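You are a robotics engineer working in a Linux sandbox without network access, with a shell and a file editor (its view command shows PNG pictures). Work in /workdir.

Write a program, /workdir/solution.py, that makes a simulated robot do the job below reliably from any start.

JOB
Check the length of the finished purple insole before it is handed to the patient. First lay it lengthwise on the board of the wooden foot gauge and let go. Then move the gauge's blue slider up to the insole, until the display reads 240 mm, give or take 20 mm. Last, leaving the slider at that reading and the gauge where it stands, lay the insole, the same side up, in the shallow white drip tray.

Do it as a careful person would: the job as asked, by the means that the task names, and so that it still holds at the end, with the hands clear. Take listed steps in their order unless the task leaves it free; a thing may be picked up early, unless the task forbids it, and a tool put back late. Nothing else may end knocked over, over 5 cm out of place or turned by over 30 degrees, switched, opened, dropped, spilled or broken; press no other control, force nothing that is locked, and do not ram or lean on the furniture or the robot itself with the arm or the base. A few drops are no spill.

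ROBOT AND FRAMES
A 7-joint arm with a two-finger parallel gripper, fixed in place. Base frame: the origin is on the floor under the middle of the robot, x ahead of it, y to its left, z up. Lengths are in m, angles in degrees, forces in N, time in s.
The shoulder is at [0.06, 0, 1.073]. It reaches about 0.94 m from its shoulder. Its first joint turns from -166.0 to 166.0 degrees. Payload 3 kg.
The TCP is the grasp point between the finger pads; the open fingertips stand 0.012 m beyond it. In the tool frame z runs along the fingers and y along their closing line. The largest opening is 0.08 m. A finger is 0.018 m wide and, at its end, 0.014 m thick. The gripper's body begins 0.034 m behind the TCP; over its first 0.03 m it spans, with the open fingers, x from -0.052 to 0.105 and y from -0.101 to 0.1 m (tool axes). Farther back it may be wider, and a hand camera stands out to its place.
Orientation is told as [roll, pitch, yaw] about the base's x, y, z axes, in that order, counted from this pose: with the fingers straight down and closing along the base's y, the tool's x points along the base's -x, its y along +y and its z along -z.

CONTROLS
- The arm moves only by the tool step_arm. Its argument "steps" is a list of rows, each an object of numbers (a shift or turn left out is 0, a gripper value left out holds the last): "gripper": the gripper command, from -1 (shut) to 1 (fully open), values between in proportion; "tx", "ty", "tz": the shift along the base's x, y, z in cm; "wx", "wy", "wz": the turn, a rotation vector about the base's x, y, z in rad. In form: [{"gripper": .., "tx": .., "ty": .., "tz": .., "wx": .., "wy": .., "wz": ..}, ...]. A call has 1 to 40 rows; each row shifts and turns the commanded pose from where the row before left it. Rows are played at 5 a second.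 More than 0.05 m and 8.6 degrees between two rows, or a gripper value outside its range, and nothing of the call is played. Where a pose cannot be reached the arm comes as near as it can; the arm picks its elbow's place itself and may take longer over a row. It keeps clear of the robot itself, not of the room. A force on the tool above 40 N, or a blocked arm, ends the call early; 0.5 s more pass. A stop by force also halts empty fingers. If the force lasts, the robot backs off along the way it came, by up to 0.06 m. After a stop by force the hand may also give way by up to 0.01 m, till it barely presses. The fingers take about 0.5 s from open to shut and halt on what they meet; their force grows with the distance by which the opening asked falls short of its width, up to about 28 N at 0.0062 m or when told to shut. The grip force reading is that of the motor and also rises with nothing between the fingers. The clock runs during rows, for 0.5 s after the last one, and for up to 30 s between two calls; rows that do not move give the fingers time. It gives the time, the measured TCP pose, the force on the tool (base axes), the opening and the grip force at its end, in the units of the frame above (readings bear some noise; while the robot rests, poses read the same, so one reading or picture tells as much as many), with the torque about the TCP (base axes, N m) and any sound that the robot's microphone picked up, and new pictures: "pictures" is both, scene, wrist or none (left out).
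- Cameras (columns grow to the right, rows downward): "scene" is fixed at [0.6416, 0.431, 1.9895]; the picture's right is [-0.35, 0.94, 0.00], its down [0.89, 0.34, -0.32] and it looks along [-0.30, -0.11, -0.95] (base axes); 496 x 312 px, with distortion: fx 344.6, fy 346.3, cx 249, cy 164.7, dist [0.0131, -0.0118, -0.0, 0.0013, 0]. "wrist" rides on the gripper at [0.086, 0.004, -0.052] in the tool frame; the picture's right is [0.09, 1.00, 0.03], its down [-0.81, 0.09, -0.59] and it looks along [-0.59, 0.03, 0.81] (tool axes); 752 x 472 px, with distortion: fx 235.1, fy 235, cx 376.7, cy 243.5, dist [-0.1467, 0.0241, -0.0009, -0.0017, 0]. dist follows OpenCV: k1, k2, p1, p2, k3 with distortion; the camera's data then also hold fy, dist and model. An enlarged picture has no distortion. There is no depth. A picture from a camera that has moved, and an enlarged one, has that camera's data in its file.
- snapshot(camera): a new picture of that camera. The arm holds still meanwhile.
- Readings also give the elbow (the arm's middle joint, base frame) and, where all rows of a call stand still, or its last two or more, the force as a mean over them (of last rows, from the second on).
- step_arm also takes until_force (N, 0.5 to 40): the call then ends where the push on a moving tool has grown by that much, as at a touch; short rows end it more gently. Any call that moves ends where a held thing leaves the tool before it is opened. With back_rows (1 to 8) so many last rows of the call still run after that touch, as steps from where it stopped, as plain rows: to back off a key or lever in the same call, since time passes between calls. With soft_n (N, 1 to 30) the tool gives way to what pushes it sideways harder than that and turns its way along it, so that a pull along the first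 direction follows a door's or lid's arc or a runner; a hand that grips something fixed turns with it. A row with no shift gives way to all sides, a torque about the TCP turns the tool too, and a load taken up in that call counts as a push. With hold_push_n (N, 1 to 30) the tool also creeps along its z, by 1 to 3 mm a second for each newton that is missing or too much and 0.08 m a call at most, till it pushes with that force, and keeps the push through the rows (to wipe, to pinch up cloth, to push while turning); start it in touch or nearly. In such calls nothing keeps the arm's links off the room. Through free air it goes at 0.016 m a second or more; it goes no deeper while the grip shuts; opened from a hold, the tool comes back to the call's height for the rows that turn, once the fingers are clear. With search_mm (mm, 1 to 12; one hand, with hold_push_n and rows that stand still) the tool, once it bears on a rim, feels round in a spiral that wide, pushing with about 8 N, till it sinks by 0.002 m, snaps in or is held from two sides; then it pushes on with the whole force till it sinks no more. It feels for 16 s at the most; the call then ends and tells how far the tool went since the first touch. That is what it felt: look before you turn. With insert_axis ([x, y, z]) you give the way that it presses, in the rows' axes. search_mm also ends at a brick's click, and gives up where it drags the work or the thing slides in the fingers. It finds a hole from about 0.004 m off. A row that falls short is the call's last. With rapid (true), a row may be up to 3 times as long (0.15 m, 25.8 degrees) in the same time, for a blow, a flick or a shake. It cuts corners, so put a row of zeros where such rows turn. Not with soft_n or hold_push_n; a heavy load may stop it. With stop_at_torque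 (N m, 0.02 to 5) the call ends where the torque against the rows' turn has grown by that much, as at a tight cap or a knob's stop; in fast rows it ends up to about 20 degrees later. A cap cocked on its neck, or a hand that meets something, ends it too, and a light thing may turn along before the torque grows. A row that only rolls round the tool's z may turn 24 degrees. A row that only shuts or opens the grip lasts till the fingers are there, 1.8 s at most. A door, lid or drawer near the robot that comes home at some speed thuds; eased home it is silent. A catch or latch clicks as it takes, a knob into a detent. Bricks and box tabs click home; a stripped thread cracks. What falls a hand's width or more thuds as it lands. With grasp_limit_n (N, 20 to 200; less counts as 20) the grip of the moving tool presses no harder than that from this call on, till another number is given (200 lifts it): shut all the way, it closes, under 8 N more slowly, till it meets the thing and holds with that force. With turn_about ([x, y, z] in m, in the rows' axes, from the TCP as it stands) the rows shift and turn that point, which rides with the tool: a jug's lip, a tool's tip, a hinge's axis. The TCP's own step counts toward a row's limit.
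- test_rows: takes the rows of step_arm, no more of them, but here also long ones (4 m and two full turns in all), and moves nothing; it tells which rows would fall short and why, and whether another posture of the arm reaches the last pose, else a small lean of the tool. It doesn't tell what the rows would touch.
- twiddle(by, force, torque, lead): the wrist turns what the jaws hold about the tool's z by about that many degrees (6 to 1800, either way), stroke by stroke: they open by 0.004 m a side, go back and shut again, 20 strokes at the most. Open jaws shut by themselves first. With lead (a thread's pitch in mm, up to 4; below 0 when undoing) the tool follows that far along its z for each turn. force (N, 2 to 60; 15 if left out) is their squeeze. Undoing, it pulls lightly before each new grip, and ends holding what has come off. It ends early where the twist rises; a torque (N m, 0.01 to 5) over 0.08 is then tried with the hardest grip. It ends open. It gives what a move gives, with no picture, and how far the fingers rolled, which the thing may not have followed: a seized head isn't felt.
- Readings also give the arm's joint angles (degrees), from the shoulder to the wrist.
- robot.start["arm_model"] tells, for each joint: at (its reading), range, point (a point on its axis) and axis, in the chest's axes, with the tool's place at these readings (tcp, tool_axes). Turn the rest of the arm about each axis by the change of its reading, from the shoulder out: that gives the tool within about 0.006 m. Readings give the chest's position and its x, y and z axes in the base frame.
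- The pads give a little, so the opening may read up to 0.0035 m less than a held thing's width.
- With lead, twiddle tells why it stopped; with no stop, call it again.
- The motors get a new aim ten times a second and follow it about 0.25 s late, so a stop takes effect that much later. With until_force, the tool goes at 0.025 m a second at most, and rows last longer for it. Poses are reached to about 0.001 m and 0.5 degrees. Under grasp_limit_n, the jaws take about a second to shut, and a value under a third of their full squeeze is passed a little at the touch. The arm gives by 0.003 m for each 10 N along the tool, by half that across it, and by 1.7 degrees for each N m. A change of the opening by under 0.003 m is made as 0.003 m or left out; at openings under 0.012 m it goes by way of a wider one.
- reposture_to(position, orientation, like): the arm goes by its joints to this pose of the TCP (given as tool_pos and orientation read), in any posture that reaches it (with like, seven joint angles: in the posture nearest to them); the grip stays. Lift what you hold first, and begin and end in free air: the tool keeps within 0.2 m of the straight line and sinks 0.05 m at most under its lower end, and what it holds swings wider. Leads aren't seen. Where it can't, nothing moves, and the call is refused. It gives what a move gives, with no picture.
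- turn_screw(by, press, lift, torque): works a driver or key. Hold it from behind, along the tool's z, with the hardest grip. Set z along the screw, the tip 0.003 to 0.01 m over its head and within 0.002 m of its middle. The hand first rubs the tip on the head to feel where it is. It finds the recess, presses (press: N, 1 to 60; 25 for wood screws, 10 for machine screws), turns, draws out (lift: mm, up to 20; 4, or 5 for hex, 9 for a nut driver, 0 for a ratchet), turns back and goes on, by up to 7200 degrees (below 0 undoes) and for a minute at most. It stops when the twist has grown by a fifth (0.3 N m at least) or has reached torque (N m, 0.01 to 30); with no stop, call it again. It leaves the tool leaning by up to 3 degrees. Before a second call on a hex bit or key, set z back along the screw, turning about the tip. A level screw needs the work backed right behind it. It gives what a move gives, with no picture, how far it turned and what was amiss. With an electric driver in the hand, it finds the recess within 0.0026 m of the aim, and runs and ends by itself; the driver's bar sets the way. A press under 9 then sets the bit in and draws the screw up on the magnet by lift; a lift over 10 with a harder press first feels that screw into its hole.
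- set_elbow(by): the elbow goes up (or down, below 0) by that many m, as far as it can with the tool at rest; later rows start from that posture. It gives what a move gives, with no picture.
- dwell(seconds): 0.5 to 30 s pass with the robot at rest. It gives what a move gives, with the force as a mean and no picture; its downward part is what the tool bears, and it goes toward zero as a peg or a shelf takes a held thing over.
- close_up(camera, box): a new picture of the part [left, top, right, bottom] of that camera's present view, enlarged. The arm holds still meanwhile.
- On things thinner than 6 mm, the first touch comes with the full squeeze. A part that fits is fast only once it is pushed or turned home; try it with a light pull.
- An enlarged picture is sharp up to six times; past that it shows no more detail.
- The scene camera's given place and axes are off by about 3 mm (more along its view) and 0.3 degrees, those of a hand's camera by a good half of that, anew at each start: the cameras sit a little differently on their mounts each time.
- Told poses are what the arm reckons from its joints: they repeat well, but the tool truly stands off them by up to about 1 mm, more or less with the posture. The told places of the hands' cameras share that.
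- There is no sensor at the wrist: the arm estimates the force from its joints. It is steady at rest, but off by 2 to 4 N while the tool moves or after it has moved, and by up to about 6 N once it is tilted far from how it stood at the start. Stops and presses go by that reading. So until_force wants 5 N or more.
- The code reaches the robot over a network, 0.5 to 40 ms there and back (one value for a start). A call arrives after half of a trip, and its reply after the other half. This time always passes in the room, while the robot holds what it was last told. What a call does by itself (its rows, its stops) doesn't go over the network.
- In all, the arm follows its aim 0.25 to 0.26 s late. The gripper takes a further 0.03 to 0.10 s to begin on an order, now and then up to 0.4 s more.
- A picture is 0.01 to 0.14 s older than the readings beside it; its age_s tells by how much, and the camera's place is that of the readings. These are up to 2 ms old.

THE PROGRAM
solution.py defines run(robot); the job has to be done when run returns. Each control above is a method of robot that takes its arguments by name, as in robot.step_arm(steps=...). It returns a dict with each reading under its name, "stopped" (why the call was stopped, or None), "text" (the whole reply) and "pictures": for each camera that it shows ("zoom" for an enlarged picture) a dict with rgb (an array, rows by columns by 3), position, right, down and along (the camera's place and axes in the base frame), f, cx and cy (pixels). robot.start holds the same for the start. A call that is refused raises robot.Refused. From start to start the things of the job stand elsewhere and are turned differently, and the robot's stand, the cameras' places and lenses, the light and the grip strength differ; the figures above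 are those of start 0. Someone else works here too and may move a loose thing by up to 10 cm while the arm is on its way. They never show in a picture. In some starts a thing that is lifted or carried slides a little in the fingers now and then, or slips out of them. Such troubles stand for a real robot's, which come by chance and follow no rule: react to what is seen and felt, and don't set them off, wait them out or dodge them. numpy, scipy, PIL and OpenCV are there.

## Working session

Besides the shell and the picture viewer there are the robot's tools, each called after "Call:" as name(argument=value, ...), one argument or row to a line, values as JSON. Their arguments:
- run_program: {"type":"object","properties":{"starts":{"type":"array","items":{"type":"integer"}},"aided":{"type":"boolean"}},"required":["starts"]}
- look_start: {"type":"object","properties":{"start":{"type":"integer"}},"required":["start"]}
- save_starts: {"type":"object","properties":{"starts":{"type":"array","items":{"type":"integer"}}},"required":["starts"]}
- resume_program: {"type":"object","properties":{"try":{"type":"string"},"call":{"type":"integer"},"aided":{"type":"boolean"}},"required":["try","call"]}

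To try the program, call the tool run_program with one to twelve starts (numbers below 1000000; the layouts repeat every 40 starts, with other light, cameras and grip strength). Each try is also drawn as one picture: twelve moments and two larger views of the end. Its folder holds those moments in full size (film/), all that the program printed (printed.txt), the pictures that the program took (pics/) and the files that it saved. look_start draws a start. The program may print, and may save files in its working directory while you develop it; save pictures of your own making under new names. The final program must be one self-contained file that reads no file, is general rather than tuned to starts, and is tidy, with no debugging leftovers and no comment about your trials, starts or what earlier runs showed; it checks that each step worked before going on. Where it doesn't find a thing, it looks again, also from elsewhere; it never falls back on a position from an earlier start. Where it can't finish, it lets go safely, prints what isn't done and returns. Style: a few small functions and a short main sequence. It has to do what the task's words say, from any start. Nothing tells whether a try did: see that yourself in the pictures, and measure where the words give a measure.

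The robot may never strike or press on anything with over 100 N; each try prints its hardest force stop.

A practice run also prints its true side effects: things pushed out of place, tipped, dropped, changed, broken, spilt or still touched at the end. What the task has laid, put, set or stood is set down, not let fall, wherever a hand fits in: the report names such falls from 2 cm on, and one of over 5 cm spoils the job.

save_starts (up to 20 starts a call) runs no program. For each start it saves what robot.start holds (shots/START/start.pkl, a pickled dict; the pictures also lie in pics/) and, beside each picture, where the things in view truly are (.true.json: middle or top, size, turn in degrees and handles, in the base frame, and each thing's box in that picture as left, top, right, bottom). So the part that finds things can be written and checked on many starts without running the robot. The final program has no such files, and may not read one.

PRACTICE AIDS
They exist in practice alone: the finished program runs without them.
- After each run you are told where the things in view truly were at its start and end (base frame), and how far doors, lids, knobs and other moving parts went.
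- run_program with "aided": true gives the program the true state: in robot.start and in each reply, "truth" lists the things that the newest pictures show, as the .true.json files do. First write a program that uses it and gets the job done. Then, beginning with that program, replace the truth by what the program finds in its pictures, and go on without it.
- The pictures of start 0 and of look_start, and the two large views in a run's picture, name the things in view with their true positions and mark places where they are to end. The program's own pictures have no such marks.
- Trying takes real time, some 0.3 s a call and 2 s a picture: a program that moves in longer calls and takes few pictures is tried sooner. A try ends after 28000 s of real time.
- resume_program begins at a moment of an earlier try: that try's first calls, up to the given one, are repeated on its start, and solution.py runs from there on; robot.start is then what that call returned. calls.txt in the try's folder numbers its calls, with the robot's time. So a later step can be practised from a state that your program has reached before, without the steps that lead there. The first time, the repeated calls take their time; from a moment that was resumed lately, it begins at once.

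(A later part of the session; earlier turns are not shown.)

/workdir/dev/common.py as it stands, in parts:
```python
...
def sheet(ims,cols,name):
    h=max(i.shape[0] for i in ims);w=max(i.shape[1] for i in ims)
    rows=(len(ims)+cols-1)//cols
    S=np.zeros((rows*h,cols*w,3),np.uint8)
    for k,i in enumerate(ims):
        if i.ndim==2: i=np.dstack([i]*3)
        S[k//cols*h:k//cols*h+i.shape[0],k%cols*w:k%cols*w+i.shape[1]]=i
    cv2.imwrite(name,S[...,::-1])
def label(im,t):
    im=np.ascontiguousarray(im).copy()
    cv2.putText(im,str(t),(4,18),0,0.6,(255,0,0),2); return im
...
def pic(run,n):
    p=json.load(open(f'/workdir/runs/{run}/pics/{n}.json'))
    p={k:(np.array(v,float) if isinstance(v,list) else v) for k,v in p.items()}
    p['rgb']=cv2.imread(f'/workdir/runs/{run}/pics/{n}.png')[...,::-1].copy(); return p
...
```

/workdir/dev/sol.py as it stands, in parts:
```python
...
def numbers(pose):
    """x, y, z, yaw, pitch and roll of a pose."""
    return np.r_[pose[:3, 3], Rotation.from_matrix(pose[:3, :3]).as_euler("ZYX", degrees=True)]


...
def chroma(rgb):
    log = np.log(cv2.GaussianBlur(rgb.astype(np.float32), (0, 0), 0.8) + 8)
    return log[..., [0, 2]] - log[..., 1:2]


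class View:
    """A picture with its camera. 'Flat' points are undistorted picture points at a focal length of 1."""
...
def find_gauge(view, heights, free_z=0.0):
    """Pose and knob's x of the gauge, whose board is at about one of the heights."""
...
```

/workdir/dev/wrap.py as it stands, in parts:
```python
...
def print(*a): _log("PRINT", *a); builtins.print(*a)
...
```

Call:
run_program(
  starts=[218303,379264,411164,260779,706878,888540,820234,268511,238181,905289,258134,502395],
  aided=false,
)

```text
start 218303: the program ran to its end; ended at 177 s after 109 calls; force stops 0; side effects: none; picture: runs/019_start218303/film.png
truly, at the start (base frame, m): finished insole middle [0.439, 0.302, 0.945], turned -50.0 degrees; foot gauge board top [0.264, 0.599, 0.95], turned -50.0 degrees; foot gauge slider middle [0.372, 0.481, 0.969], slid to 0.0 (shut 0.0, open 0.13); drip mat top [0.682, 0.137, 0.94], turned -136.0 degrees; foot gauge middle [0.259, 0.582, 0.966], turned -50.0 degrees; pot autoclave latch middle [0.281, 0.793, 1.278], turned to 0.0 degrees (shut 0.0, open 90.0); pot autoclave start button middle [0.128, 0.755, 0.976], slid to -0.0 (shut 0.0, open 0.003)
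truly, at the end (base frame, m): finished insole middle [0.679, 0.142, 0.949], turned -112.0 degrees; foot gauge board top [0.264, 0.6, 0.95], turned -50.0 degrees; foot gauge slider middle [0.34, 0.521, 0.969], slid to 0.0521 (shut 0.0, open 0.13); drip mat top [0.682, 0.137, 0.94], turned -136.0 degrees; foot gauge middle [0.259, 0.583, 0.966], turned -50.0 degrees; air pump power switch middle [0.447, 0.692, 0.998], turned to -10.0 degrees (shut -10.0, open 10.0); air pump middle [0.414, 0.717, 0.973], turned -50.0 degrees; pot autoclave start button middle [0.128, 0.755, 0.976], slid to -0.0 (shut 0.0, open 0.003); pot autoclave latch middle [0.281, 0.793, 1.278], turned to 0.0 degrees (shut 0.0, open 90.0); air pump cord middle [0.497, 0.747, 0.947]; pot autoclave cord middle [0.409, 0.864, 0.989]; pot autoclave plug middle [0.468, 0.883, 1.136], turned -50.0 degrees; air pump plug middle [0.468, 0.883, 1.036], turned -50.0 degrees; pot autoclave middle [0.171, 0.907, 1.089], turned -46.0 degrees; hot tap middle [0.641, 0.585, 0.972], turned to 0.0 degrees (shut 0.0, open 120.0); pot autoclave lid middle [0.16, 0.917, 1.254], turned to -0.0 degrees (shut 0.0, open 95.0)
truly, parts that move: foot gauge slider slides from 0 (shut) to 130 (open) mm: 0 at the start, 0 to 52.2 on the way, 52.1 at the end; pot autoclave latch turns from 0 (shut) to 90 (open) degrees: 0 at the start, 0 to 0 on the way, 0 at the end; pot autoclave start button slides from 0 (shut) to 3 (open) mm: -0 at the start, -0 to -0 on the way, -0 at the end; air pump power switch turns from -10 (shut) to 10 (open) degrees: -10 at the start, -10 to -10 on the way, -10 at the end; hot tap turns from 0 (shut) to 120 (open) degrees: 0 at the start, 0 to 0 on the way, 0 at the end; cold tap turns from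 0 (shut) to 120 (open) degrees: 0 at the start, 0 to 0 on the way, 0 at the end; pot autoclave lid turns from 0 (shut) to 95 (open) degrees: -0 at the start, -0 to -0 on the way, -0 at the end; drawer unit top drawer slides from 0 (shut) to 280 (open) mm: 0 at the start, 0 to 0 on the way, 0 at the end
Done: the gauge reads 239 mm and the insole lies in the tray.

start 379264: the program ran to its end; ended at 173 s after 109 calls; force stops 1, the hardest at 40 N; side effects: none; picture: runs/019_start379264/film.png
truly, at the start (base frame, m): finished insole middle [0.398, 0.346, 0.946], turned -39.0 degrees; foot gauge board top [0.168, 0.602, 0.952], turned -39.0 degrees; foot gauge slider middle [0.298, 0.507, 0.97], slid to 0.0 (shut 0.0, open 0.13); drip mat top [0.671, 0.231, 0.942], turned -125.0 degrees; foot gauge middle [0.166, 0.584, 0.968], turned -39.0 degrees; air pump power switch middle [0.328, 0.729, 1.0], turned to -10.0 degrees (shut -10.0, open 10.0); pot autoclave start button middle [0.003, 0.727, 0.978], slid to -0.0 (shut 0.0, open 0.003); air pump middle [0.292, 0.748, 0.974], turned -39.0 degrees
truly, at the end (base frame, m): finished insole middle [0.666, 0.232, 0.95], turned -101.0 degrees; foot gauge board top [0.168, 0.602, 0.952], turned -39.0 degrees; foot gauge slider middle [0.258, 0.538, 0.97], slid to 0.0501 (shut 0.0, open 0.13); drip mat top [0.671, 0.231, 0.942], turned -124.0 degrees; foot gauge middle [0.166, 0.584, 0.968], turned -39.0 degrees; air pump power switch middle [0.328, 0.729, 1.0], turned to -10.0 degrees (shut -10.0, open 10.0); air pump middle [0.292, 0.748, 0.974], turned -39.0 degrees; pot autoclave start button middle [0.003, 0.727, 0.978], slid to -0.0 (shut 0.0, open 0.003); air pump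 cord middle [0.367, 0.793, 0.948]; pot autoclave cord middle [0.257, 0.89, 0.99]; pot autoclave plug middle [0.311, 0.921, 1.138], turned -39.0 degrees; air pump plug middle [0.311, 0.921, 1.038], turned -39.0 degrees; pot autoclave middle [0.015, 0.885, 1.091], turned -35.0 degrees; hot tap middle [0.54, 0.663, 0.974], turned to 0.0 degrees (shut 0.0, open 120.0)
truly, parts that move: foot gauge slider slides from 0 (shut) to 130 (open) mm: 0 at the start, 0 to 50.5 on the way, 50.1 at the end; air pump power switch turns from -10 (shut) to 10 (open) degrees: -10 at the start, -10 to -10 on the way, -10 at the end; pot autoclave start button slides from 0 (shut) to 3 (open) mm: -0 at the start, -0 to -0 on the way, -0 at the end; hot tap turns from 0 (shut) to 120 (open) degrees: 0 at the start, 0 to 0 on the way, 0 at the end; cold tap turns from 0 (shut) to 120 (open) degrees: 0 at the start, 0 to 0 on the way, 0 at the end; drawer unit top drawer slides from 0 (shut) to 280 (open) mm: 0 at the start, 0 to 0 on the way, 0 at the end; towel dispenser cover turns from 0 (shut) to 92 (open) degrees: -0 at the start, -0 to -0 on the way, -0 at the end
Done: the gauge reads 241 mm and the insole lies in the tray.

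start 411164: the program ran to its end; ended at 173 s after 110 calls; force stops 0; side effects: none; picture: runs/019_start411164/film.png
truly, at the start (base frame, m): finished insole middle [0.454, 0.132, 0.939], turned -48.0 degrees; foot gauge board top [0.268, 0.422, 0.944], turned -48.0 degrees; foot gauge slider middle [0.381, 0.308, 0.963], slid to 0.0 (shut 0.0, open 0.13); drip mat top [0.696, -0.002, 0.934], turned -144.0 degrees; drip tray middle [0.696, -0.002, 0.934], turned -144.0 degrees
truly, at the end (base frame, m): finished insole middle [0.694, 0.001, 0.943], turned -121.0 degrees; foot gauge board top [0.268, 0.422, 0.944], turned -48.0 degrees; foot gauge slider middle [0.348, 0.344, 0.963], slid to 0.0486 (shut 0.0, open 0.13); drip mat top [0.696, -0.003, 0.934], turned -144.0 degrees; foot gauge middle [0.264, 0.405, 0.96], turned -48.0 degrees; air pump power switch middle [0.447, 0.522, 0.992], turned to -10.0 degrees (shut -10.0, open 10.0); air pump middle [0.413, 0.546, 0.967], turned -48.0 degrees; pot autoclave start button middle [0.126, 0.572, 0.97], slid to -0.0 (shut 0.0, open 0.003); pot autoclave latch middle [0.277, 0.616, 1.272], turned to 0.0 degrees (shut 0.0, open 90.0); air pump cord middle [0.495, 0.579, 0.941]; pot autoclave cord middle [0.402, 0.692, 0.983]; pot autoclave plug middle [0.46, 0.713, 1.131], turned -48.0 degrees; air pump plug middle [0.46, 0.713, 1.03], turned -48.0 degrees; pot autoclave middle [0.163, 0.726, 1.083], turned -44.0 degrees; hot tap middle [0.645, 0.422, 0.967], turned to 0.0 degrees (shut 0.0, open 120.0); pot autoclave lid middle [0.152, 0.736, 1.248], turned to -0.0 degrees (shut 0.0, open 95.0)
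truly, parts that move: foot gauge slider slides from 0 (shut) to 130 (open) mm: 0 at the start, 0 to 48.6 on the way, 48.6 at the end; air pump power switch turns from -10 (shut) to 10 (open) degrees: -10 at the start, -10 to -10 on the way, -10 at the end; hot tap turns from 0 (shut) to 120 (open) degrees: 0 at the start, 0 to 0 on the way, 0 at the end; pot autoclave latch turns from 0 (shut) to 90 (open) degrees: 0 at the start, 0 to 0 on the way, 0 at the end; pot autoclave start button slides from 0 (shut) to 3 (open) mm: -0 at the start, -0 to -0 on the way, -0 at the end; cold tap turns from 0 (shut) to 120 (open) degrees: 0 at the start, 0 to 0 on the way, 0 at the end; pot autoclave lid turns from 0 (shut) to 95 (open) degrees: -0 at the start, -0 to -0 on the way, -0 at the end; drawer unit top drawer slides from 0 (shut) to 280 (open) mm: 0 at the start, 0 to 0 on the way, 0 at the end
Done: the gauge reads 242 mm and the insole lies in the tray.

start 260779: the program ran to its end; ended at 321 s after 181 calls; force stops 1, the hardest at 40 N; side effects: none; picture: runs/019_start260779/film.png
truly, at the start (base frame, m): finished insole middle [0.296, 0.299, 0.94], turned -39.0 degrees; foot gauge board top [0.065, 0.555, 0.945], turned -39.0 degrees; foot gauge slider middle [0.195, 0.461, 0.963], slid to 0.0 (shut 0.0, open 0.13); drip mat top [0.548, 0.205, 0.935], turned -145.0 degrees; air pump power switch middle [0.226, 0.683, 0.993], turned to -10.0 degrees (shut -10.0, open 10.0); air pump middle [0.189, 0.701, 0.967], turned -39.0 degrees; foot gauge middle [0.064, 0.537, 0.961], turned -39.0 degrees; pot autoclave plug middle [0.208, 0.874, 1.131], turned -39.0 degrees; hot tap middle [0.438, 0.617, 0.967], turned to 0.0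 degrees (shut 0.0, open 120.0); air pump cord middle [0.264, 0.747, 0.941]; air pump plug middle [0.208, 0.874, 1.031], turned -39.0 degrees; pot autoclave cord middle [0.154, 0.844, 0.983]; pot autoclave start button middle [-0.099, 0.68, 0.971], slid to -0.0 (shut 0.0, open 0.003)
truly, at the end (base frame, m): finished insole middle [0.546, 0.209, 0.944], turned -122.0 degrees; foot gauge board top [0.065, 0.555, 0.945], turned -39.0 degrees; foot gauge slider middle [0.155, 0.492, 0.963], slid to 0.0504 (shut 0.0, open 0.13); drip mat top [0.548, 0.205, 0.935], turned -145.0 degrees; foot gauge middle [0.063, 0.537, 0.961], turned -39.0 degrees; air pump power switch middle [0.226, 0.683, 0.993], turned to -10.0 degrees (shut -10.0, open 10.0); air pump middle [0.189, 0.701, 0.967], turned -39.0 degrees; pot autoclave start button middle [-0.099, 0.68, 0.971], slid to -0.0 (shut 0.0, open 0.003); air pump cord middle [0.264, 0.747, 0.941]; pot autoclave cord middle [0.154, 0.844, 0.983]; air pump plug middle [0.208, 0.874, 1.031], turned -39.0 degrees; pot autoclave middle [-0.088, 0.838, 1.084], turned -35.0 degrees; hot tap middle [0.438, 0.617, 0.967], turned to 0.0 degrees (shut 0.0, open 120.0)
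truly, parts that move: foot gauge slider slides from 0 (shut) to 130 (open) mm: 0 at the start, 0 to 50.9 on the way, 50.4 at the end; air pump power switch turns from -10 (shut) to 10 (open) degrees: -10 at the start, -10 to -10 on the way, -10 at the end; hot tap turns from 0 (shut) to 120 (open) degrees: 0 at the start, 0 to 0 on the way, 0 at the end; pot autoclave start button slides from 0 (shut) to 3 (open) mm: -0 at the start, -0 to -0 on the way, -0 at the end; cold tap turns from 0 (shut) to 120 (open) degrees: 0 at the start, 0 to 0 on the way, 0 at the end; drawer unit top drawer slides from 0 (shut) to 280 (open) mm: 0 at the start, 0 to 0 on the way, 0 at the end; towel dispenser cover turns from 0 (shut) to 92 (open) degrees: -0 at the start, -0 to -0 on the way, -0 at the end
Trouble: the gauge is not seen
Trouble: the gauge is not seen
Trouble: stopped in row 7: the held thing left the tool; the commanded pose is now the measured one
Done: the gauge reads 240 mm and the insole lies in the tray.

start 706878: the program ran to its end; ended at 178 s after 110 calls; force stops 0; side effects: none; picture: runs/019_start706878/film.png
truly, at the start (base frame, m): finished insole middle [0.474, 0.313, 0.943], turned -44.0 degrees; foot gauge board top [0.268, 0.589, 0.949], turned -44.0 degrees; foot gauge slider middle [0.389, 0.483, 0.967], slid to 0.0 (shut 0.0, open 0.13); drip mat top [0.746, 0.182, 0.939], turned 48.0 degrees; foot gauge middle [0.265, 0.571, 0.965], turned -44.0 degrees
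truly, at the end (base frame, m): finished insole middle [0.74, 0.171, 0.947], turned -109.0 degrees; foot gauge board top [0.268, 0.589, 0.949], turned -44.0 degrees; foot gauge slider middle [0.351, 0.519, 0.967], slid to 0.0524 (shut 0.0, open 0.13); drip mat top [0.746, 0.182, 0.939], turned 48.0 degrees; foot gauge middle [0.265, 0.571, 0.965], turned -44.0 degrees; air pump power switch middle [0.439, 0.701, 0.997], turned to -10.0 degrees (shut -10.0, open 10.0); air pump middle [0.405, 0.722, 0.971], turned -44.0 degrees; pot autoclave start button middle [0.116, 0.729, 0.975], slid to -0.0 (shut 0.0, open 0.003); air pump cord middle [0.484, 0.761, 0.945]; pot autoclave cord middle [0.383, 0.868, 0.987]; pot autoclave plug middle [0.44, 0.893, 1.135], turned -44.0 degrees; air pump plug middle [0.44, 0.893, 1.035], turned -44.0 degrees; pot autoclave middle [0.142, 0.885, 1.088], turned -40.0 degrees; hot tap middle [0.644, 0.615, 0.971], turned to 0.0 degrees (shut 0.0, open 120.0)
truly, parts that move: foot gauge slider slides from 0 (shut) to 130 (open) mm: 0 at the start, 0 to 52.5 on the way, 52.4 at the end; air pump power switch turns from -10 (shut) to 10 (open) degrees: -10 at the start, -10 to -10 on the way, -10 at the end; hot tap turns from 0 (shut) to 120 (open) degrees: 0 at the start, 0 to 0 on the way, 0 at the end; pot autoclave start button slides from 0 (shut) to 3 (open) mm: -0 at the start, -0 to -0 on the way, -0 at the end; cold tap turns from 0 (shut) to 120 (open) degrees: 0 at the start, 0 to 0 on the way, 0 at the end; drawer unit top drawer slides from 0 (shut) to 280 (open) mm: 0 at the start, 0 to 0 on the way, 0 at the end; towel dispenser cover turns from 0 (shut) to 92 (open) degrees: -0 at the start, -0 to -0 on the way, -0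 at the end
Done: the gauge reads 239 mm and the insole lies in the tray.

start 888540: the program ran to its end; ended at 179 s after 111 calls; force stops 0; side effects: none; picture: runs/019_start888540/film.png
truly, at the start (base frame, m): finished insole middle [0.506, 0.348, 0.937], turned 132.0 degrees; foot gauge board top [0.33, 0.619, 0.942], turned -48.0 degrees; foot gauge slider middle [0.444, 0.505, 0.96], slid to 0.0 (shut 0.0, open 0.13); drip mat top [0.78, 0.2, 0.932], turned 42.0 degrees; drip tray middle [0.78, 0.2, 0.932], turned 42.0 degrees
truly, at the end (base frame, m): finished insole middle [0.775, 0.204, 0.941], turned -114.0 degrees; foot gauge board top [0.33, 0.619, 0.942], turned -48.0 degrees; foot gauge slider middle [0.408, 0.545, 0.96], slid to 0.0537 (shut 0.0, open 0.13); drip mat top [0.78, 0.2, 0.932], turned 42.0 degrees; foot gauge middle [0.326, 0.601, 0.958], turned -48.0 degrees; air pump power switch middle [0.508, 0.719, 0.99], turned to -10.0 degrees (shut -10.0, open 10.0); air pump middle [0.475, 0.743, 0.964], turned -48.0 degrees; pot autoclave start button middle [0.187, 0.768, 0.968], slid to -0.0 (shut 0.0, open 0.003); pot autoclave latch middle [0.338, 0.813, 1.27], turned to 0.0 degrees (shut 0.0, open 90.0); air pump cord middle [0.556, 0.776, 0.938]; pot autoclave cord middle [0.463, 0.889, 0.98]; pot autoclave plug middle [0.521, 0.911, 1.128], turned -48.0 degrees; air pump plug middle [0.521, 0.911, 1.028], turned -48.0 degrees; pot autoclave middle [0.224, 0.922, 1.081], turned -44.0 degrees; hot tap middle [0.707, 0.621, 0.964], turned to 0.0 degrees (shut 0.0, open 120.0); pot autoclave lid middle [0.212, 0.932, 1.245], turned to -0.0 degrees (shut 0.0, open 95.0)
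truly, parts that move: foot gauge slider slides from 0 (shut) to 130 (open) mm: 0 at the start, 0 to 53.8 on the way, 53.7 at the end; air pump power switch turns from -10 (shut) to 10 (open) degrees: -10 at the start, -10 to -10 on the way, -10 at the end; hot tap turns from 0 (shut) to 120 (open) degrees: 0 at the start, 0 to 0 on the way, 0 at the end; pot autoclave latch turns from 0 (shut) to 90 (open) degrees: 0 at the start, 0 to 0 on the way, 0 at the end; pot autoclave start button slides from 0 (shut) to 3 (open) mm: -0 at the start, -0 to -0 on the way, -0 at the end; cold tap turns from 0 (shut) to 120 (open) degrees: 0 at the start, 0 to 0 on the way, 0 at the end; pot autoclave lid turns from 0 (shut) to 95 (open) degrees: -0 at the start, -0 to -0 on the way, -0 at the end; drawer unit top drawer slides from 0 (shut) to 280 (open) mm: 0 at the start, 0 to 0 on the way, 0 at the end
Done: the gauge reads 237 mm and the insole lies in the tray.

start 820234: the program ran to its end; ended at 174 s after 110 calls; force stops 0; side effects: none; picture: runs/019_start820234/film.png
truly, at the start (base frame, m): finished insole middle [0.513, -0.162, 0.937], turned -95.0 degrees; foot gauge board top [0.572, 0.19, 0.943], turned -91.0 degrees; foot gauge slider middle [0.575, 0.029, 0.961], slid to 0.0 (shut 0.0, open 0.13); drip mat top [0.594, -0.399, 0.933], turned -9.0 degrees
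truly, at the end (base frame, m): finished insole middle [0.594, -0.395, 0.941], turned -165.0 degrees; foot gauge board top [0.572, 0.19, 0.943], turned -91.0 degrees; foot gauge slider middle [0.576, 0.08, 0.961], slid to 0.0508 (shut 0.0, open 0.13); drip mat top [0.594, -0.399, 0.933], turned -8.0 degrees; foot gauge middle [0.557, 0.18, 0.959], turned -91.0 degrees; air pump power switch middle [0.77, 0.139, 0.991], turned to -10.0 degrees (shut -10.0, open 10.0); air pump middle [0.763, 0.179, 0.965], turned -91.0 degrees; pot autoclave start button middle [0.572, 0.396, 0.969], slid to -0.0 (shut 0.0, open 0.003); pot autoclave latch middle [0.712, 0.324, 1.271], turned to 0.0 degrees (shut 0.0, open 90.0); air pump cord middle [0.844, 0.147, 0.939]; pot autoclave cord middle [0.855, 0.293, 0.981]; pot autoclave plug middle [0.912, 0.268, 1.129], turned -91.0 degrees; air pump plug middle [0.912, 0.268, 1.029], turned -91.0 degrees; pot autoclave middle [0.705, 0.482, 1.082], turned -87.0 degrees; hot tap middle [0.846, -0.07, 0.965], turned to 0.0 degrees (shut 0.0, open 120.0); pot autoclave lid middle [0.704, 0.497, 1.246], turned to -0.0 degrees (shut 0.0, open 95.0)
truly, parts that move: foot gauge slider slides from 0 (shut) to 130 (open) mm: 0 at the start, 0 to 50.8 on the way, 50.8 at the end; air pump power switch turns from -10 (shut) to 10 (open) degrees: -10 at the start, -10 to -10 on the way, -10 at the end; hot tap turns from 0 (shut) to 120 (open) degrees: 0 at the start, 0 to 0 on the way, 0 at the end; pot autoclave latch turns from 0 (shut) to 90 (open) degrees: 0 at the start, 0 to 0 on the way, 0 at the end; pot autoclave start button slides from 0 (shut) to 3 (open) mm: -0 at the start, -0 to -0 on the way, -0 at the end; cold tap turns from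 0 (shut) to 120 (open) degrees: 0 at the start, 0 to 0 on the way, 0 at the end; pot autoclave lid turns from 0 (shut) to 95 (open) degrees: -0 at the start, -0 to -0 on the way, -0 at the end; drawer unit top drawer slides from 0 (shut) to 280 (open) mm: 0 at the start, 0 to 0 on the way, 0 at the end
Done: the gauge reads 240 mm and the insole lies in the tray.

start 268511: the program ran to its end; ended at 170 s after 110 calls; force stops 0; side effects: none; picture: runs/019_start268511/film.png
truly, at the start (base frame, m): finished insole middle [0.381, 0.283, 0.935], turned -40.0 degrees; foot gauge board top [0.145, 0.575, 0.941], turned -42.0 degrees; foot gauge slider middle [0.269, 0.473, 0.959], slid to 0.0 (shut 0.0, open 0.13); drip mat top [0.634, 0.204, 0.931], turned 48.0 degrees; foot gauge middle [0.142, 0.558, 0.957], turned -42.0 degrees; air pump power switch middle [0.312, 0.693, 0.989], turned to -10.0 degrees (shut -10.0, open 10.0)
truly, at the end (base frame, m): finished insole middle [0.629, 0.207, 0.939], turned -108.0 degrees; foot gauge board top [0.145, 0.576, 0.941], turned -42.0 degrees; foot gauge slider middle [0.231, 0.509, 0.959], slid to 0.0525 (shut 0.0, open 0.13); drip mat top [0.634, 0.204, 0.931], turned 48.0 degrees; foot gauge middle [0.143, 0.558, 0.957], turned -42.0 degrees; air pump power switch middle [0.312, 0.693, 0.989], turned to -10.0 degrees (shut -10.0, open 10.0); air pump middle [0.277, 0.713, 0.963], turned -42.0 degrees; pot autoclave start button middle [-0.012, 0.71, 0.967], slid to -0.0 (shut 0.0, open 0.003); air pump cord middle [0.354, 0.755, 0.937]; pot autoclave cord middle [0.25, 0.858, 0.979]; air pump plug middle [0.306, 0.885, 1.027], turned -42.0 degrees; pot autoclave middle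 [0.009, 0.866, 1.08], turned -38.0 degrees; hot tap middle [0.52, 0.615, 0.963], turned to 0.0 degrees (shut 0.0, open 120.0)
truly, parts that move: foot gauge slider slides from 0 (shut) to 130 (open) mm: 0 at the start, 0 to 52.8 on the way, 52.5 at the end; air pump power switch turns from -10 (shut) to 10 (open) degrees: -10 at the start, -10 to -10 on the way, -10 at the end; hot tap turns from 0 (shut) to 120 (open) degrees: 0 at the start, 0 to 0 on the way, 0 at the end; pot autoclave start button slides from 0 (shut) to 3 (open) mm: -0 at the start, -0 to -0 on the way, -0 at the end; cold tap turns from 0 (shut) to 120 (open) degrees: 0 at the start, 0 to 0 on the way, 0 at the end; drawer unit top drawer slides from 0 (shut) to 280 (open) mm: 0 at the start, 0 to 0 on the way, 0 at the end; towel dispenser cover turns from 0 (shut) to 92 (open) degrees: -0 at the start, -0 to -0 on the way, -0 at the end
Done: the gauge reads 239 mm and the insole lies in the tray.

start 238181: the program ran to its end; ended at 174 s after 111 calls; force stops 1, the hardest at 40 N; side effects: none; picture: runs/019_start238181/film.png
truly, at the start (base frame, m): finished insole middle [0.434, 0.346, 0.945], turned -41.0 degrees; foot gauge board top [0.217, 0.613, 0.951], turned -41.0 degrees; foot gauge slider middle [0.342, 0.512, 0.969], slid to 0.0 (shut 0.0, open 0.13); drip mat top [0.694, 0.24, 0.941], turned -135.0 degrees; foot gauge middle [0.214, 0.595, 0.967], turned -41.0 degrees; pot autoclave start button middle [0.059, 0.747, 0.977], slid to -0.0 (shut 0.0, open 0.003); pot autoclave latch middle [0.204, 0.807, 1.279], turned to 0.0 degrees (shut 0.0, open 90.0)
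truly, at the end (base frame, m): finished insole middle [0.691, 0.242, 0.949], turned -111.0 degrees; foot gauge board top [0.217, 0.613, 0.951], turned -42.0 degrees; foot gauge slider middle [0.302, 0.547, 0.969], slid to 0.053 (shut 0.0, open 0.13); drip mat top [0.694, 0.24, 0.941], turned -135.0 degrees; foot gauge middle [0.214, 0.596, 0.967], turned -42.0 degrees; air pump power switch middle [0.383, 0.733, 0.999], turned to -10.0 degrees (shut -10.0, open 10.0); air pump middle [0.348, 0.753, 0.973], turned -41.0 degrees; pot autoclave start button middle [0.059, 0.747, 0.977], slid to -0.0 (shut 0.0, open 0.003); pot autoclave latch middle [0.204, 0.807, 1.279], turned to 0.0 degrees (shut 0.0, open 90.0); air pump cord middle [0.425, 0.794, 0.947]; pot autoclave cord middle [0.32, 0.897, 0.989]; pot autoclave plug middle [0.375, 0.924, 1.137], turned -41.0 degrees; air pump plug middle [0.375, 0.924, 1.037], turned -41.0 degrees; pot autoclave middle [0.078, 0.903, 1.09], turned -37.0 degrees; hot tap middle [0.592, 0.656, 0.973], turned to 0.0 degrees (shut 0.0, open 120.0); pot autoclave lid middle [0.066, 0.912, 1.254], turned to -0.0 degrees (shut 0.0, open 95.0)
truly, parts that move: foot gauge slider slides from 0 (shut) to 130 (open) mm: 0 at the start, 0 to 53.2 on the way, 53 at the end; pot autoclave start button slides from 0 (shut) to 3 (open) mm: -0 at the start, -0 to -0 on the way, -0 at the end; pot autoclave latch turns from 0 (shut) to 90 (open) degrees: 0 at the start, 0 to 0 on the way, 0 at the end; air pump power switch turns from -10 (shut) to 10 (open) degrees: -10 at the start, -10 to -10 on the way, -10 at the end; hot tap turns from 0 (shut) to 120 (open) degrees: 0 at the start, 0 to 0 on the way, 0 at the end; cold tap turns from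 0 (shut) to 120 (open) degrees: 0 at the start, 0 to 0 on the way, 0 at the end; pot autoclave lid turns from 0 (shut) to 95 (open) degrees: -0 at the start, -0 to -0 on the way, -0 at the end; drawer unit top drawer slides from 0 (shut) to 280 (open) mm: 0 at the start, 0 to 0 on the way, 0 at the end
Done: the gauge reads 238 mm and the insole lies in the tray.

start 905289: the program ran to its end; ended at 248 s after 143 calls; force stops 0; side effects: none; picture: runs/019_start905289/film.png
truly, at the start (base frame, m): finished insole middle [0.506, 0.369, 0.945], turned -40.0 degrees; foot gauge board top [0.283, 0.631, 0.95], turned -40.0 degrees; foot gauge slider middle [0.41, 0.533, 0.969], slid to 0.0 (shut 0.0, open 0.13); drip mat top [0.783, 0.259, 0.94], turned 53.0 degrees
truly, at the end (base frame, m): finished insole middle [0.778, 0.261, 0.949], turned -104.0 degrees; foot gauge board top [0.283, 0.631, 0.95], turned -40.0 degrees; foot gauge slider middle [0.371, 0.566, 0.969], slid to 0.0509 (shut 0.0, open 0.13); drip mat top [0.783, 0.259, 0.94], turned 53.0 degrees; foot gauge middle [0.281, 0.614, 0.966], turned -40.0 degrees; air pump power switch middle [0.447, 0.754, 0.998], turned to -10.0 degrees (shut -10.0, open 10.0); air pump middle [0.411, 0.773, 0.973], turned -40.0 degrees; pot autoclave start button middle [0.122, 0.761, 0.976], slid to -0.0 (shut 0.0, open 0.003); pot autoclave latch middle [0.267, 0.825, 1.278], turned to 0.0 degrees (shut 0.0, open 90.0); air pump cord middle [0.488, 0.817, 0.947]; pot autoclave cord middle [0.381, 0.917, 0.989]; pot autoclave plug middle [0.435, 0.946, 1.136], turned -40.0 degrees; air pump plug middle [0.435, 0.946, 1.036], turned -40.0 degrees; pot autoclave middle [0.139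, 0.918, 1.089], turned -36.0 degrees; hot tap middle [0.657, 0.682, 0.972], turned to 0.0 degrees (shut 0.0, open 120.0); pot autoclave lid middle [0.127, 0.927, 1.254], turned to -0.0 degrees (shut 0.0, open 95.0)
truly, parts that move: foot gauge slider slides from 0 (shut) to 130 (open) mm: 0 at the start, 0 to 52 on the way, 50.9 at the end; air pump power switch turns from -10 (shut) to 10 (open) degrees: -10 at the start, -10 to -10 on the way, -10 at the end; hot tap turns from 0 (shut) to 120 (open) degrees: 0 at the start, 0 to 0 on the way, 0 at the end; pot autoclave latch turns from 0 (shut) to 90 (open) degrees: 0 at the start, 0 to 0 on the way, 0 at the end; pot autoclave start button slides from 0 (shut) to 3 (open) mm: -0 at the start, -0 to -0 on the way, -0 at the end; cold tap turns from 0 (shut) to 120 (open) degrees: 0 at the start, 0 to 0 on the way, 0 at the end; pot autoclave lid turns from 0 (shut) to 95 (open) degrees: -0 at the start, -0 to -0 on the way, -0 at the end; drawer unit top drawer slides from 0 (shut) to 280 (open) mm: 0 at the start, 0 to 0 on the way, 0 at the end
Trouble: stopped in row 6: the held thing left the tool; the commanded pose is now the measured one
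Done: the gauge reads 239 mm and the insole lies in the tray.

start 258134: the program ran to its end; ended at 173 s after 110 calls; force stops 0; side effects: none; picture: runs/019_start258134/film.png
truly, at the start (base frame, m): finished insole middle [0.389, 0.278, 0.942], turned -43.0 degrees; foot gauge board top [0.194, 0.584, 0.948], turned -49.0 degrees; foot gauge slider middle [0.306, 0.468, 0.966], slid to 0.0 (shut 0.0, open 0.13); drip mat top [0.636, 0.158, 0.938], turned 41.0 degrees
truly, at the end (base frame, m): finished insole middle [0.633, 0.16, 0.946], turned -115.0 degrees; foot gauge board top [0.194, 0.584, 0.948], turned -49.0 degrees; foot gauge slider middle [0.272, 0.507, 0.966], slid to 0.0512 (shut 0.0, open 0.13); drip mat top [0.637, 0.158, 0.938], turned 41.0 degrees; foot gauge middle [0.19, 0.567, 0.964], turned -49.0 degrees; air pump power switch middle [0.374, 0.682, 0.996], turned to -10.0 degrees (shut -10.0, open 10.0); air pump middle [0.341, 0.706, 0.97], turned -49.0 degrees; pot autoclave start button middle [0.054, 0.736, 0.974], slid to -0.0 (shut 0.0, open 0.003); pot autoclave latch middle [0.206, 0.778, 1.276], turned to 0.0 degrees (shut 0.0, open 90.0); air pump cord middle [0.423, 0.738, 0.944]; pot autoclave cord middle [0.332, 0.852, 0.986]; pot autoclave plug middle [0.39, 0.873, 1.134], turned -49.0 degrees; air pump plug middle [0.39, 0.873, 1.034], turned -49.0 degrees; pot autoclave middle [0.093, 0.889, 1.087], turned -45.0 degrees; hot tap middle [0.572, 0.579, 0.97], turned to 0.0 degrees (shut 0.0, open 120.0); pot autoclave lid middle [0.082, 0.899, 1.251], turned to -0.0 degrees (shut 0.0, open 95.0)
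truly, parts that move: foot gauge slider slides from 0 (shut) to 130 (open) mm: 0 at the start, 0 to 51.2 on the way, 51.2 at the end; air pump power switch turns from -10 (shut) to 10 (open) degrees: -10 at the start, -10 to -10 on the way, -10 at the end; hot tap turns from 0 (shut) to 120 (open) degrees: 0 at the start, 0 to 0 on the way, 0 at the end; pot autoclave latch turns from 0 (shut) to 90 (open) degrees: 0 at the start, 0 to 0 on the way, 0 at the end; pot autoclave start button slides from 0 (shut) to 3 (open) mm: -0 at the start, -0 to -0 on the way, -0 at the end; cold tap turns from 0 (shut) to 120 (open) degrees: 0 at the start, 0 to 0 on the way, 0 at the end; pot autoclave lid turns from 0 (shut) to 95 (open) degrees: -0 at the start, -0 to -0 on the way, -0 at the end; drawer unit top drawer slides from 0 (shut) to 280 (open) mm: 0 at the start, 0 to 0 on the way, 0 at the end
Done: the gauge reads 239 mm and the insole lies in the tray.

start 502395: the program ran to its end; ended at 174 s after 110 calls; force stops 0; side effects: none; picture: runs/019_start502395/film.png
truly, at the start (base frame, m): finished insole middle [0.554, 0.205, 0.933], turned -36.0 degrees; foot gauge board top [0.316, 0.514, 0.939], turned -44.0 degrees; foot gauge slider middle [0.436, 0.407, 0.957], slid to 0.0 (shut 0.0, open 0.13); drip mat top [0.788, 0.122, 0.929], turned 46.0 degrees
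truly, at the end (base frame, m): finished insole middle [0.786, 0.126, 0.937], turned -111.0 degrees; foot gauge board top [0.316, 0.514, 0.939], turned -44.0 degrees; foot gauge slider middle [0.4, 0.442, 0.957], slid to 0.051 (shut 0.0, open 0.13); drip mat top [0.788, 0.122, 0.929], turned 46.0 degrees; foot gauge middle [0.313, 0.496, 0.955], turned -44.0 degrees; air pump power switch middle [0.488, 0.625, 0.987], turned to -10.0 degrees (shut -10.0, open 10.0); air pump middle [0.454, 0.647, 0.961], turned -44.0 degrees; pot autoclave start button middle [0.165, 0.656, 0.965], slid to -0.0 (shut 0.0, open 0.003); pot autoclave latch middle [0.313, 0.708, 1.266], turned to 0.0 degrees (shut 0.0, open 90.0); air pump cord middle [0.533, 0.684, 0.935]; pot autoclave cord middle [0.434, 0.792, 0.977]; air pump plug middle [0.49, 0.817, 1.025], turned -44.0 degrees; pot autoclave middle [0.193, 0.811, 1.078], turned -40.0 degrees; hot tap middle [0.692, 0.537, 0.961], turned to 0.0 degrees (shut 0.0, open 120.0); pot autoclave lid middle [0.181, 0.82, 1.242], turned to -0.0 degrees (shut 0.0, open 95.0)
truly, parts that move: foot gauge slider slides from 0 (shut) to 130 (open) mm: 0 at the start, 0 to 51.2 on the way, 51 at the end; air pump power switch turns from -10 (shut) to 10 (open) degrees: -10 at the start, -10 to -10 on the way, -10 at the end; hot tap turns from 0 (shut) to 120 (open) degrees: 0 at the start, 0 to 0 on the way, 0 at the end; pot autoclave latch turns from 0 (shut) to 90 (open) degrees: 0 at the start, 0 to 0 on the way, 0 at the end; cold tap turns from 0 (shut) to 120 (open) degrees: 0 at the start, 0 to 0 on the way, 0 at the end; pot autoclave lid turns from 0 (shut) to 95 (open) degrees: -0 at the start, -0 to -0 on the way, -0 at the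 end; pot autoclave start button slides from 0 (shut) to 3 (open) mm: -0 at the start, -0 to -0 on the way, -0 at the end; drawer unit top drawer slides from 0 (shut) to 280 (open) mm: 0 at the start, 0 to 0 on the way, 0 at the end
Done: the gauge reads 240 mm and the insole lies in the tray.
```

```bash
cd /workdir/runs/019_start260779 && awk '{printf "%s:%s:%s ", $1,$2,substr($4,1,5)}' calls.txt; echo; ls pics/*.png | xargs -n1 basename | tr '\n' ' '; cat ../../dev/common.py | head -40; cat pics/001_scene.json | head -c 700
```

```text
1:0.1:snaps 2:1.6:close 3:6.4:step_ 4:7.1:step_ 5:10.4:step_ 6:11.1:step_ 7:12.1:step_ 8:12.1:snaps 9:12.9:close 10:16.1:step_ 11:16.8:step_ 12:20.0:step_ 13:20.7:step_ 14:21.7:step_ 15:21.8:snaps 16:24.1:step_ 17:24.8:step_ 18:24.9:snaps 19:25.8:close 20:30.5:step_ 21:31.2:step_ 22:34.4:step_ 23:35.1:step_ 24:38.0:step_ 25:41.1:step_ 26:42.3:step_ 27:43.6:step_ 28:44.5:step_ 29:45.2:step_ 30:45.6:snaps 31:47.6:step_ 32:48.3:step_ 33:49.8:step_ 34:53.3:step_ 35:56.1:step_ 36:56.8:step_ 37:57.6:step_ 38:60.0:step_ 39:61.2:step_ 40:61.9:step_ 41:62.6:step_ 42:65.8:step_ 43:66.7:step_ 44:71.9:step_ 45:73.0:step_ 46:74.2:step_ 47:76.1:step_ 48:77.2:step_ 49:80.4:step_ 50:81.1:step_ 51:82.7:step_ 52:86.2:step_ 53:88.8:step_ 54:89.5:step_ 55:90.3:step_ 56:94.1:step_ 57:95.5:step_ 58:96.3:step_ 59:97.6:step_ 60:98.8:step_ 61:99.5:step_ 62:99.6:snaps 63:101.1:step_ 64:101.9:step_ 65:106.0:step_ 66:107.5:step_ 67:109.3:step_ 68:110.0:step_ 69:111.0:step_ 70:112.9:step_ 71:114.2:step_ 72:114.9:step_ 73:116.1:step_ 74:118.0:step_ 75:121.2:step_ 76:121.9:step_ 77:123.0:step_ 78:123.7:step_ 79:124.6:step_ 80:125.4:step_ 81:126.4:step_ 82:127.2:step_ 83:129.1:step_ 84:130.7:step_ 85:135.0:step_ 86:136.9:step_ 87:140.1:step_ 88:141.2:step_ 89:142.2:step_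 90:143.4:step_ 91:144.2:step_ 92:145.2:step_ 93:145.9:step_ 94:146.1:snaps 95:150.3:step_ 96:151.0:step_ 97:155.4:step_ 98:156.2:step_ 99:157.5:step_ 100:161.0:step_ 101:163.6:step_ 102:164.3:step_ 103:165.1:step_ 104:169.2:step_ 105:170.4:step_ 106:171.5:step_ 107:172.3:step_ 108:173.6:step_ 109:175.6:step_ 110:176.3:step_ 111:176.4:snaps 112:179.1:step_ 113:180.0:step_ 114:181.1:step_ 115:182.5:step_ 116:185.6:step_ 117:186.3:step_ 118:190.2:step_ 119:191.0:step_ 120:192.4:step_ 121:196.9:step_ 122:201.4:step_ 123:202.2:step_ 124:203.2:step_ 125:206.6:step_ 126:207.7:step_ 127:208.4:step_ 128:209.2:step_ 129:212.5:step_ 130:214.2:step_ 131:219.6:step_ 132:221.2:step_ 133:226.8:step_ 134:228.0:step_ 135:232.3:step_ 136:233.1:step_ 137:234.7:step_ 138:239.2:step_ 139:243.6:step_ 140:244.3:step_ 141:245.3:step_ 142:248.7:step_ 143:250.1:step_ 144:250.9:step_ 145:251.6:step_ 146:254.8:step_ 147:255.8:step_ 148:261.4:step_ 149:262.9:step_ 150:268.0:step_ 151:269.1:step_ 152:273.5:step_ 153:274.2:step_ 154:275.7:step_ 155:280.3:step_ 156:283.6:step_ 157:284.4:step_ 158:285.2:step_ 159:289.1:step_ 160:290.4:step_ 161:292.2:step_ 162:292.9:step_ 163:293.0:snaps 164:297.0:step_ 165:297.8:step_ 166:299.9:step_ 167:300.7:step_ 168:303.7:step_ 169:304.4:step_ 170:305.4:step_ 171:306.9:step_ 172:308.1:step_ 173:308.9:step_ 174:310.0:step_ 175:311.9:step_ 176:313.1:step_ 177:313.8:step_ 178:315.4:step_ 179:316.1:step_ 180:319.8:step_ 181:320.6:step_ 
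000_scene.png 000_wrist.png 001_scene.png 002_zoom.png 005_wrist.png 007_wrist.png 010_scene.png 011_zoom.png 013_wrist.png 016_wrist.png 018_scene.png 020_wrist.png 021_scene.png 022_zoom.png 025_wrist.png 027_wrist.png 035_wrist.png 036_scene.png 038_wrist.png 043_wrist.png 061_wrist.png 067_wrist.png 075_wrist.png 077_scene.png 079_wrist.png 082_wrist.png 084_wrist.png 094_wrist.png 096_wrist.png 098_wrist.png 100_wrist.png 111_wrist.png 114_wrist.png 115_scene.png 117_wrist.png 120_wrist.png 124_wrist.png 134_wrist.png 135_scene.png 141_wrist.png 144_wrist.png 149_wrist.png 165_wrist.png 169_wrist.png 184_wrist.png 189_wrist.png 195_wrist.png 196_scene.png 198_wrist.png 200_wrist.png 202_wrist.png 211_wrist.png 213_wrist.png 215_wrist.png import pickle, json, numpy as np, cv2
def load(s):
    d=pickle.load(open(f'/workdir/shots/{s}/start.pkl','rb'))
    th={}
    for c in ('scene','wrist'):
        for t in json.load(open(f'/workdir/shots/{s}/pics/000_{c}.true.json'))['things']:
            th.setdefault(t['name'],t)
    return d,th
def sheet(ims,cols,name):
    h=max(i.shape[0] for i in ims);w=max(i.shape[1] for i in ims)
    rows=(len(ims)+cols-1)//cols
    S=np.zeros((rows*h,cols*w,3),np.uint8)
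    for k,i in enumerate(ims):
        if i.ndim==2: i=np.dstack([i]*3)
        S[k//cols*h:k//cols*h+i.shape[0],k%cols*w:k%cols*w+i.shape[1]]=i
    cv2.imwrite(name,S[...,::-1])
def label(im,t):
    im=np.ascontiguousarray(im).copy()
    cv2.putText(im,str(t),(4,18),0,0.6,(255,0,0),2); return im
def project(p, X):
    X=np.asarray(X,float)-p['position']
    z=X@np.asarray(p['along']); x=X@np.asarray(p['right'])/z; y=X@np.asarray(p['down'])/z
    k1,k2,p1,p2,k3=p.get('dist',np.zeros(5))
    r=x*x+y*y; g=1+r*(k1+r*(k2+r*k3))
    u=x*g+2*p1*x*y+p2*(r+2*x*x); v=y*g+p1*(r+2*y*y)+2*p2*x*y
    out=np.stack([p['f']*u+p['cx'],p.get('fy',p['f'])*v+p['cy']],-1)
    out[z<=0.01]=-1e4
    return out
def rays(p,px):
    K=np.array([[p['f'],0,p['cx']],[0,p.get('fy',p['f']),p['cy']],[0,0,1.]])
    n=cv2.undistortPointsIter(np.asarray(px,float).reshape(-1,1,2),K,np.asarray(p.get('dist',np.zeros(5)),float),None,None,(3,50,1e-9)).reshape(-1,2)
    return n[:,:1]*np.asarray(p['right'])+n[:,1:]*np.asarray(p['down'])+np.asarray(p['along'])
def onplane(p,px,z):
    d=rays(p,px); return p['position']+d*((z-p['position'][2])/d[:,2])[:,None]
def pic(run,n):
    p=json.load(open(f'/workdir/runs/{run}/pics/{n}.json'))
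    p={k:(np.array(v,float) if isinstance(v,list) else v) for k,v in p.items()}
    p['rgb']=cv2.imread(f'/workdir/runs/{run}/pics/{n}.png')[...,::-1].copy(); return p
def ortho(p,O,yaw,ur,vr,res=0.0005,grid=0.02):
    a=np.radians(yaw);U=np.array([np.cos(a),np.sin(a),0]);V=np.array([-np.sin(a),np.cos(a),0])
{"position": [0.419, 0.0678, 2.0202], "right": [0.9706, 0.2408, 0.0], "down": [0.2344, -0.9447, -0.2294], "along": [-0.0552, 0.2226, -0.9733], "f": 380.7, "cx": 247.2, "cy": 160.7, "fy": 381.8, "dist": [0.0332, -0.0132, -0.0003, -0.0012, 0], "model": "radial", "age_s": 0.112}
```

View /workdir/runs/019_start260779/film.png

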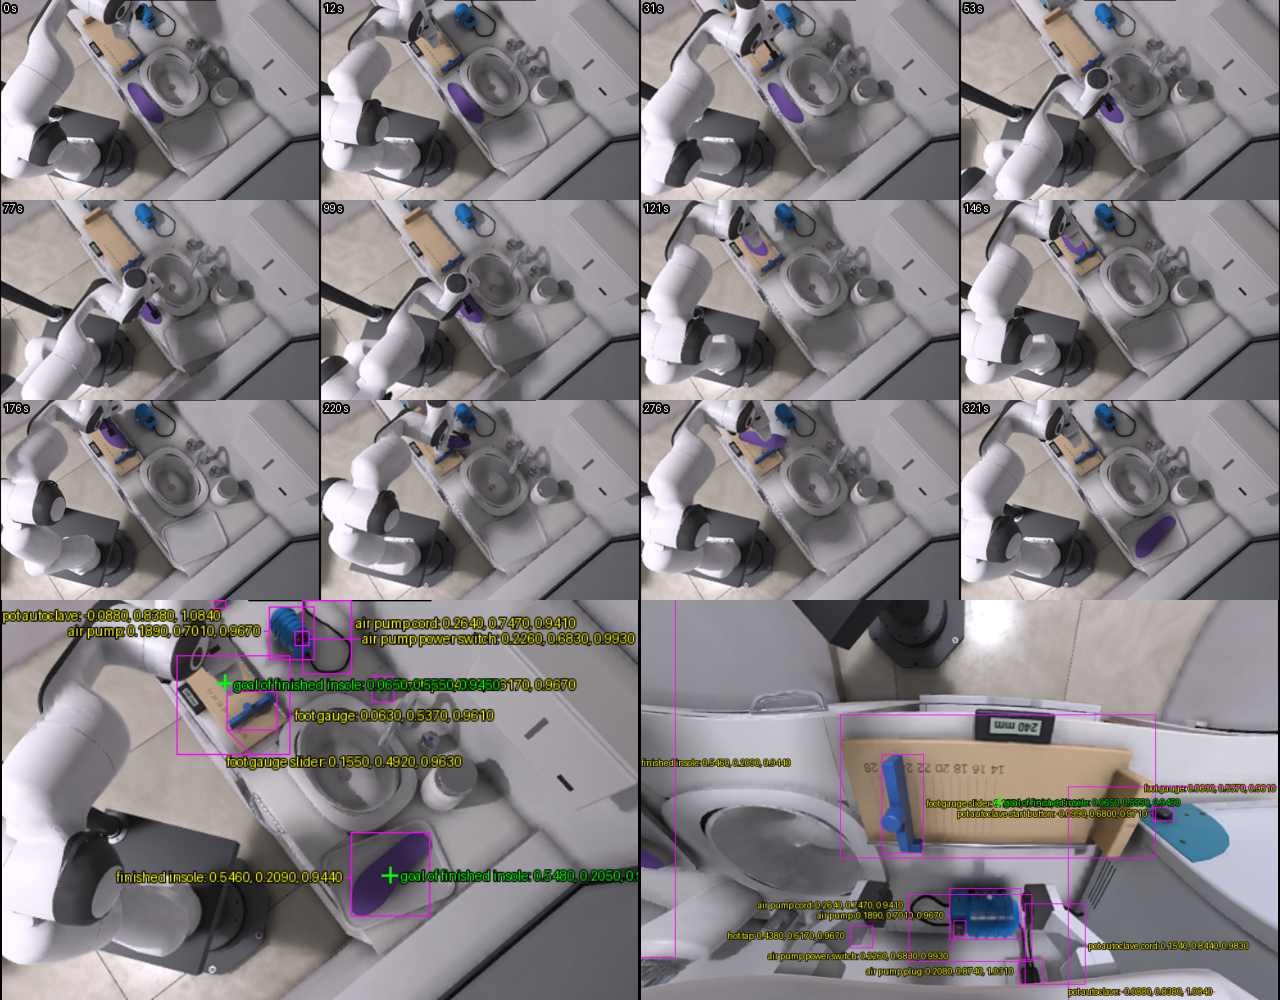

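```bash
cd /workdir/dev && cat > /tmp/t.py <<'E'
import sys; sys.path.insert(0,'/workdir/dev')
from common import *
import sol; from sol import *
np.set_printoptions(precision=3,suppress=True)
R='019_start260779'
ns=['001_scene','005_wrist','007_wrist','010_scene','013_wrist','016_wrist']
sheet([label(cv2.resize(pic(R,n)['rgb'],(620,390)),n) for n in ns],3,'/tmp/m.png')
cast={c:np.median(chroma(pic(R,'000_'+c)['rgb']),axis=(0,1)) for c in('scene','wrist')}
og=sol.fit_gauge
def fg(*a,**k):
    r=og(*a,**k); print('   ',round(r[0],2),numbers(r[1])[:4],round(r[2],3)); return r
sol.fit_gauge=fg
for n in ns+['021_scene']:
    p=pic(R,n); print(n,p['position'])
    if 'scene' in n:
        try: find_gauge(View(p,cast['scene'],np.eye(4)),(0.8,0.9,1.0,1.1),0.1)
        except Trouble as e: print(e)
E
python /tmp/t.py
```

```text
001_scene [0.419 0.068 2.02 ]
    0.7 [  0.041   0.576   0.881 -37.797] 0.161
    0.7 [  0.041   0.576   0.881 -37.799] 0.161
    0.7 [  0.041   0.576   0.882 -37.805] 0.161
    0.7 [  0.041   0.576   0.88  -37.779] 0.161
    0.7 [  0.041   0.576   0.881 -37.797] 0.161
005_wrist [0.219 0.433 1.102]
007_wrist [0.002 0.47  1.082]
010_scene [0.419 0.068 2.02 ]
    0.71 [  0.139   0.5     0.892 -37.43 ] 0.041
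    0.71 [  0.139   0.499   0.892 -37.429] 0.041
    0.71 [  0.139   0.499   0.892 -37.422] 0.041
    0.71 [  0.139   0.499   0.893 -37.427] 0.041
    0.71 [  0.139   0.499   0.892 -37.427] 0.041
013_wrist [0.317 0.357 1.113]
016_wrist [0.102 0.391 1.093]
021_scene [0.419 0.068 2.02 ]
    0.8 [  0.06    0.557   0.948 -39.038] 0.161
    0.8 [  0.06    0.557   0.948 -39.039] 0.161
    0.8 [  0.06    0.557   0.948 -39.038] 0.161
    0.8 [  0.06    0.557   0.948 -39.031] 0.161
    0.8 [  0.06    0.557   0.948 -39.037] 0.161
```

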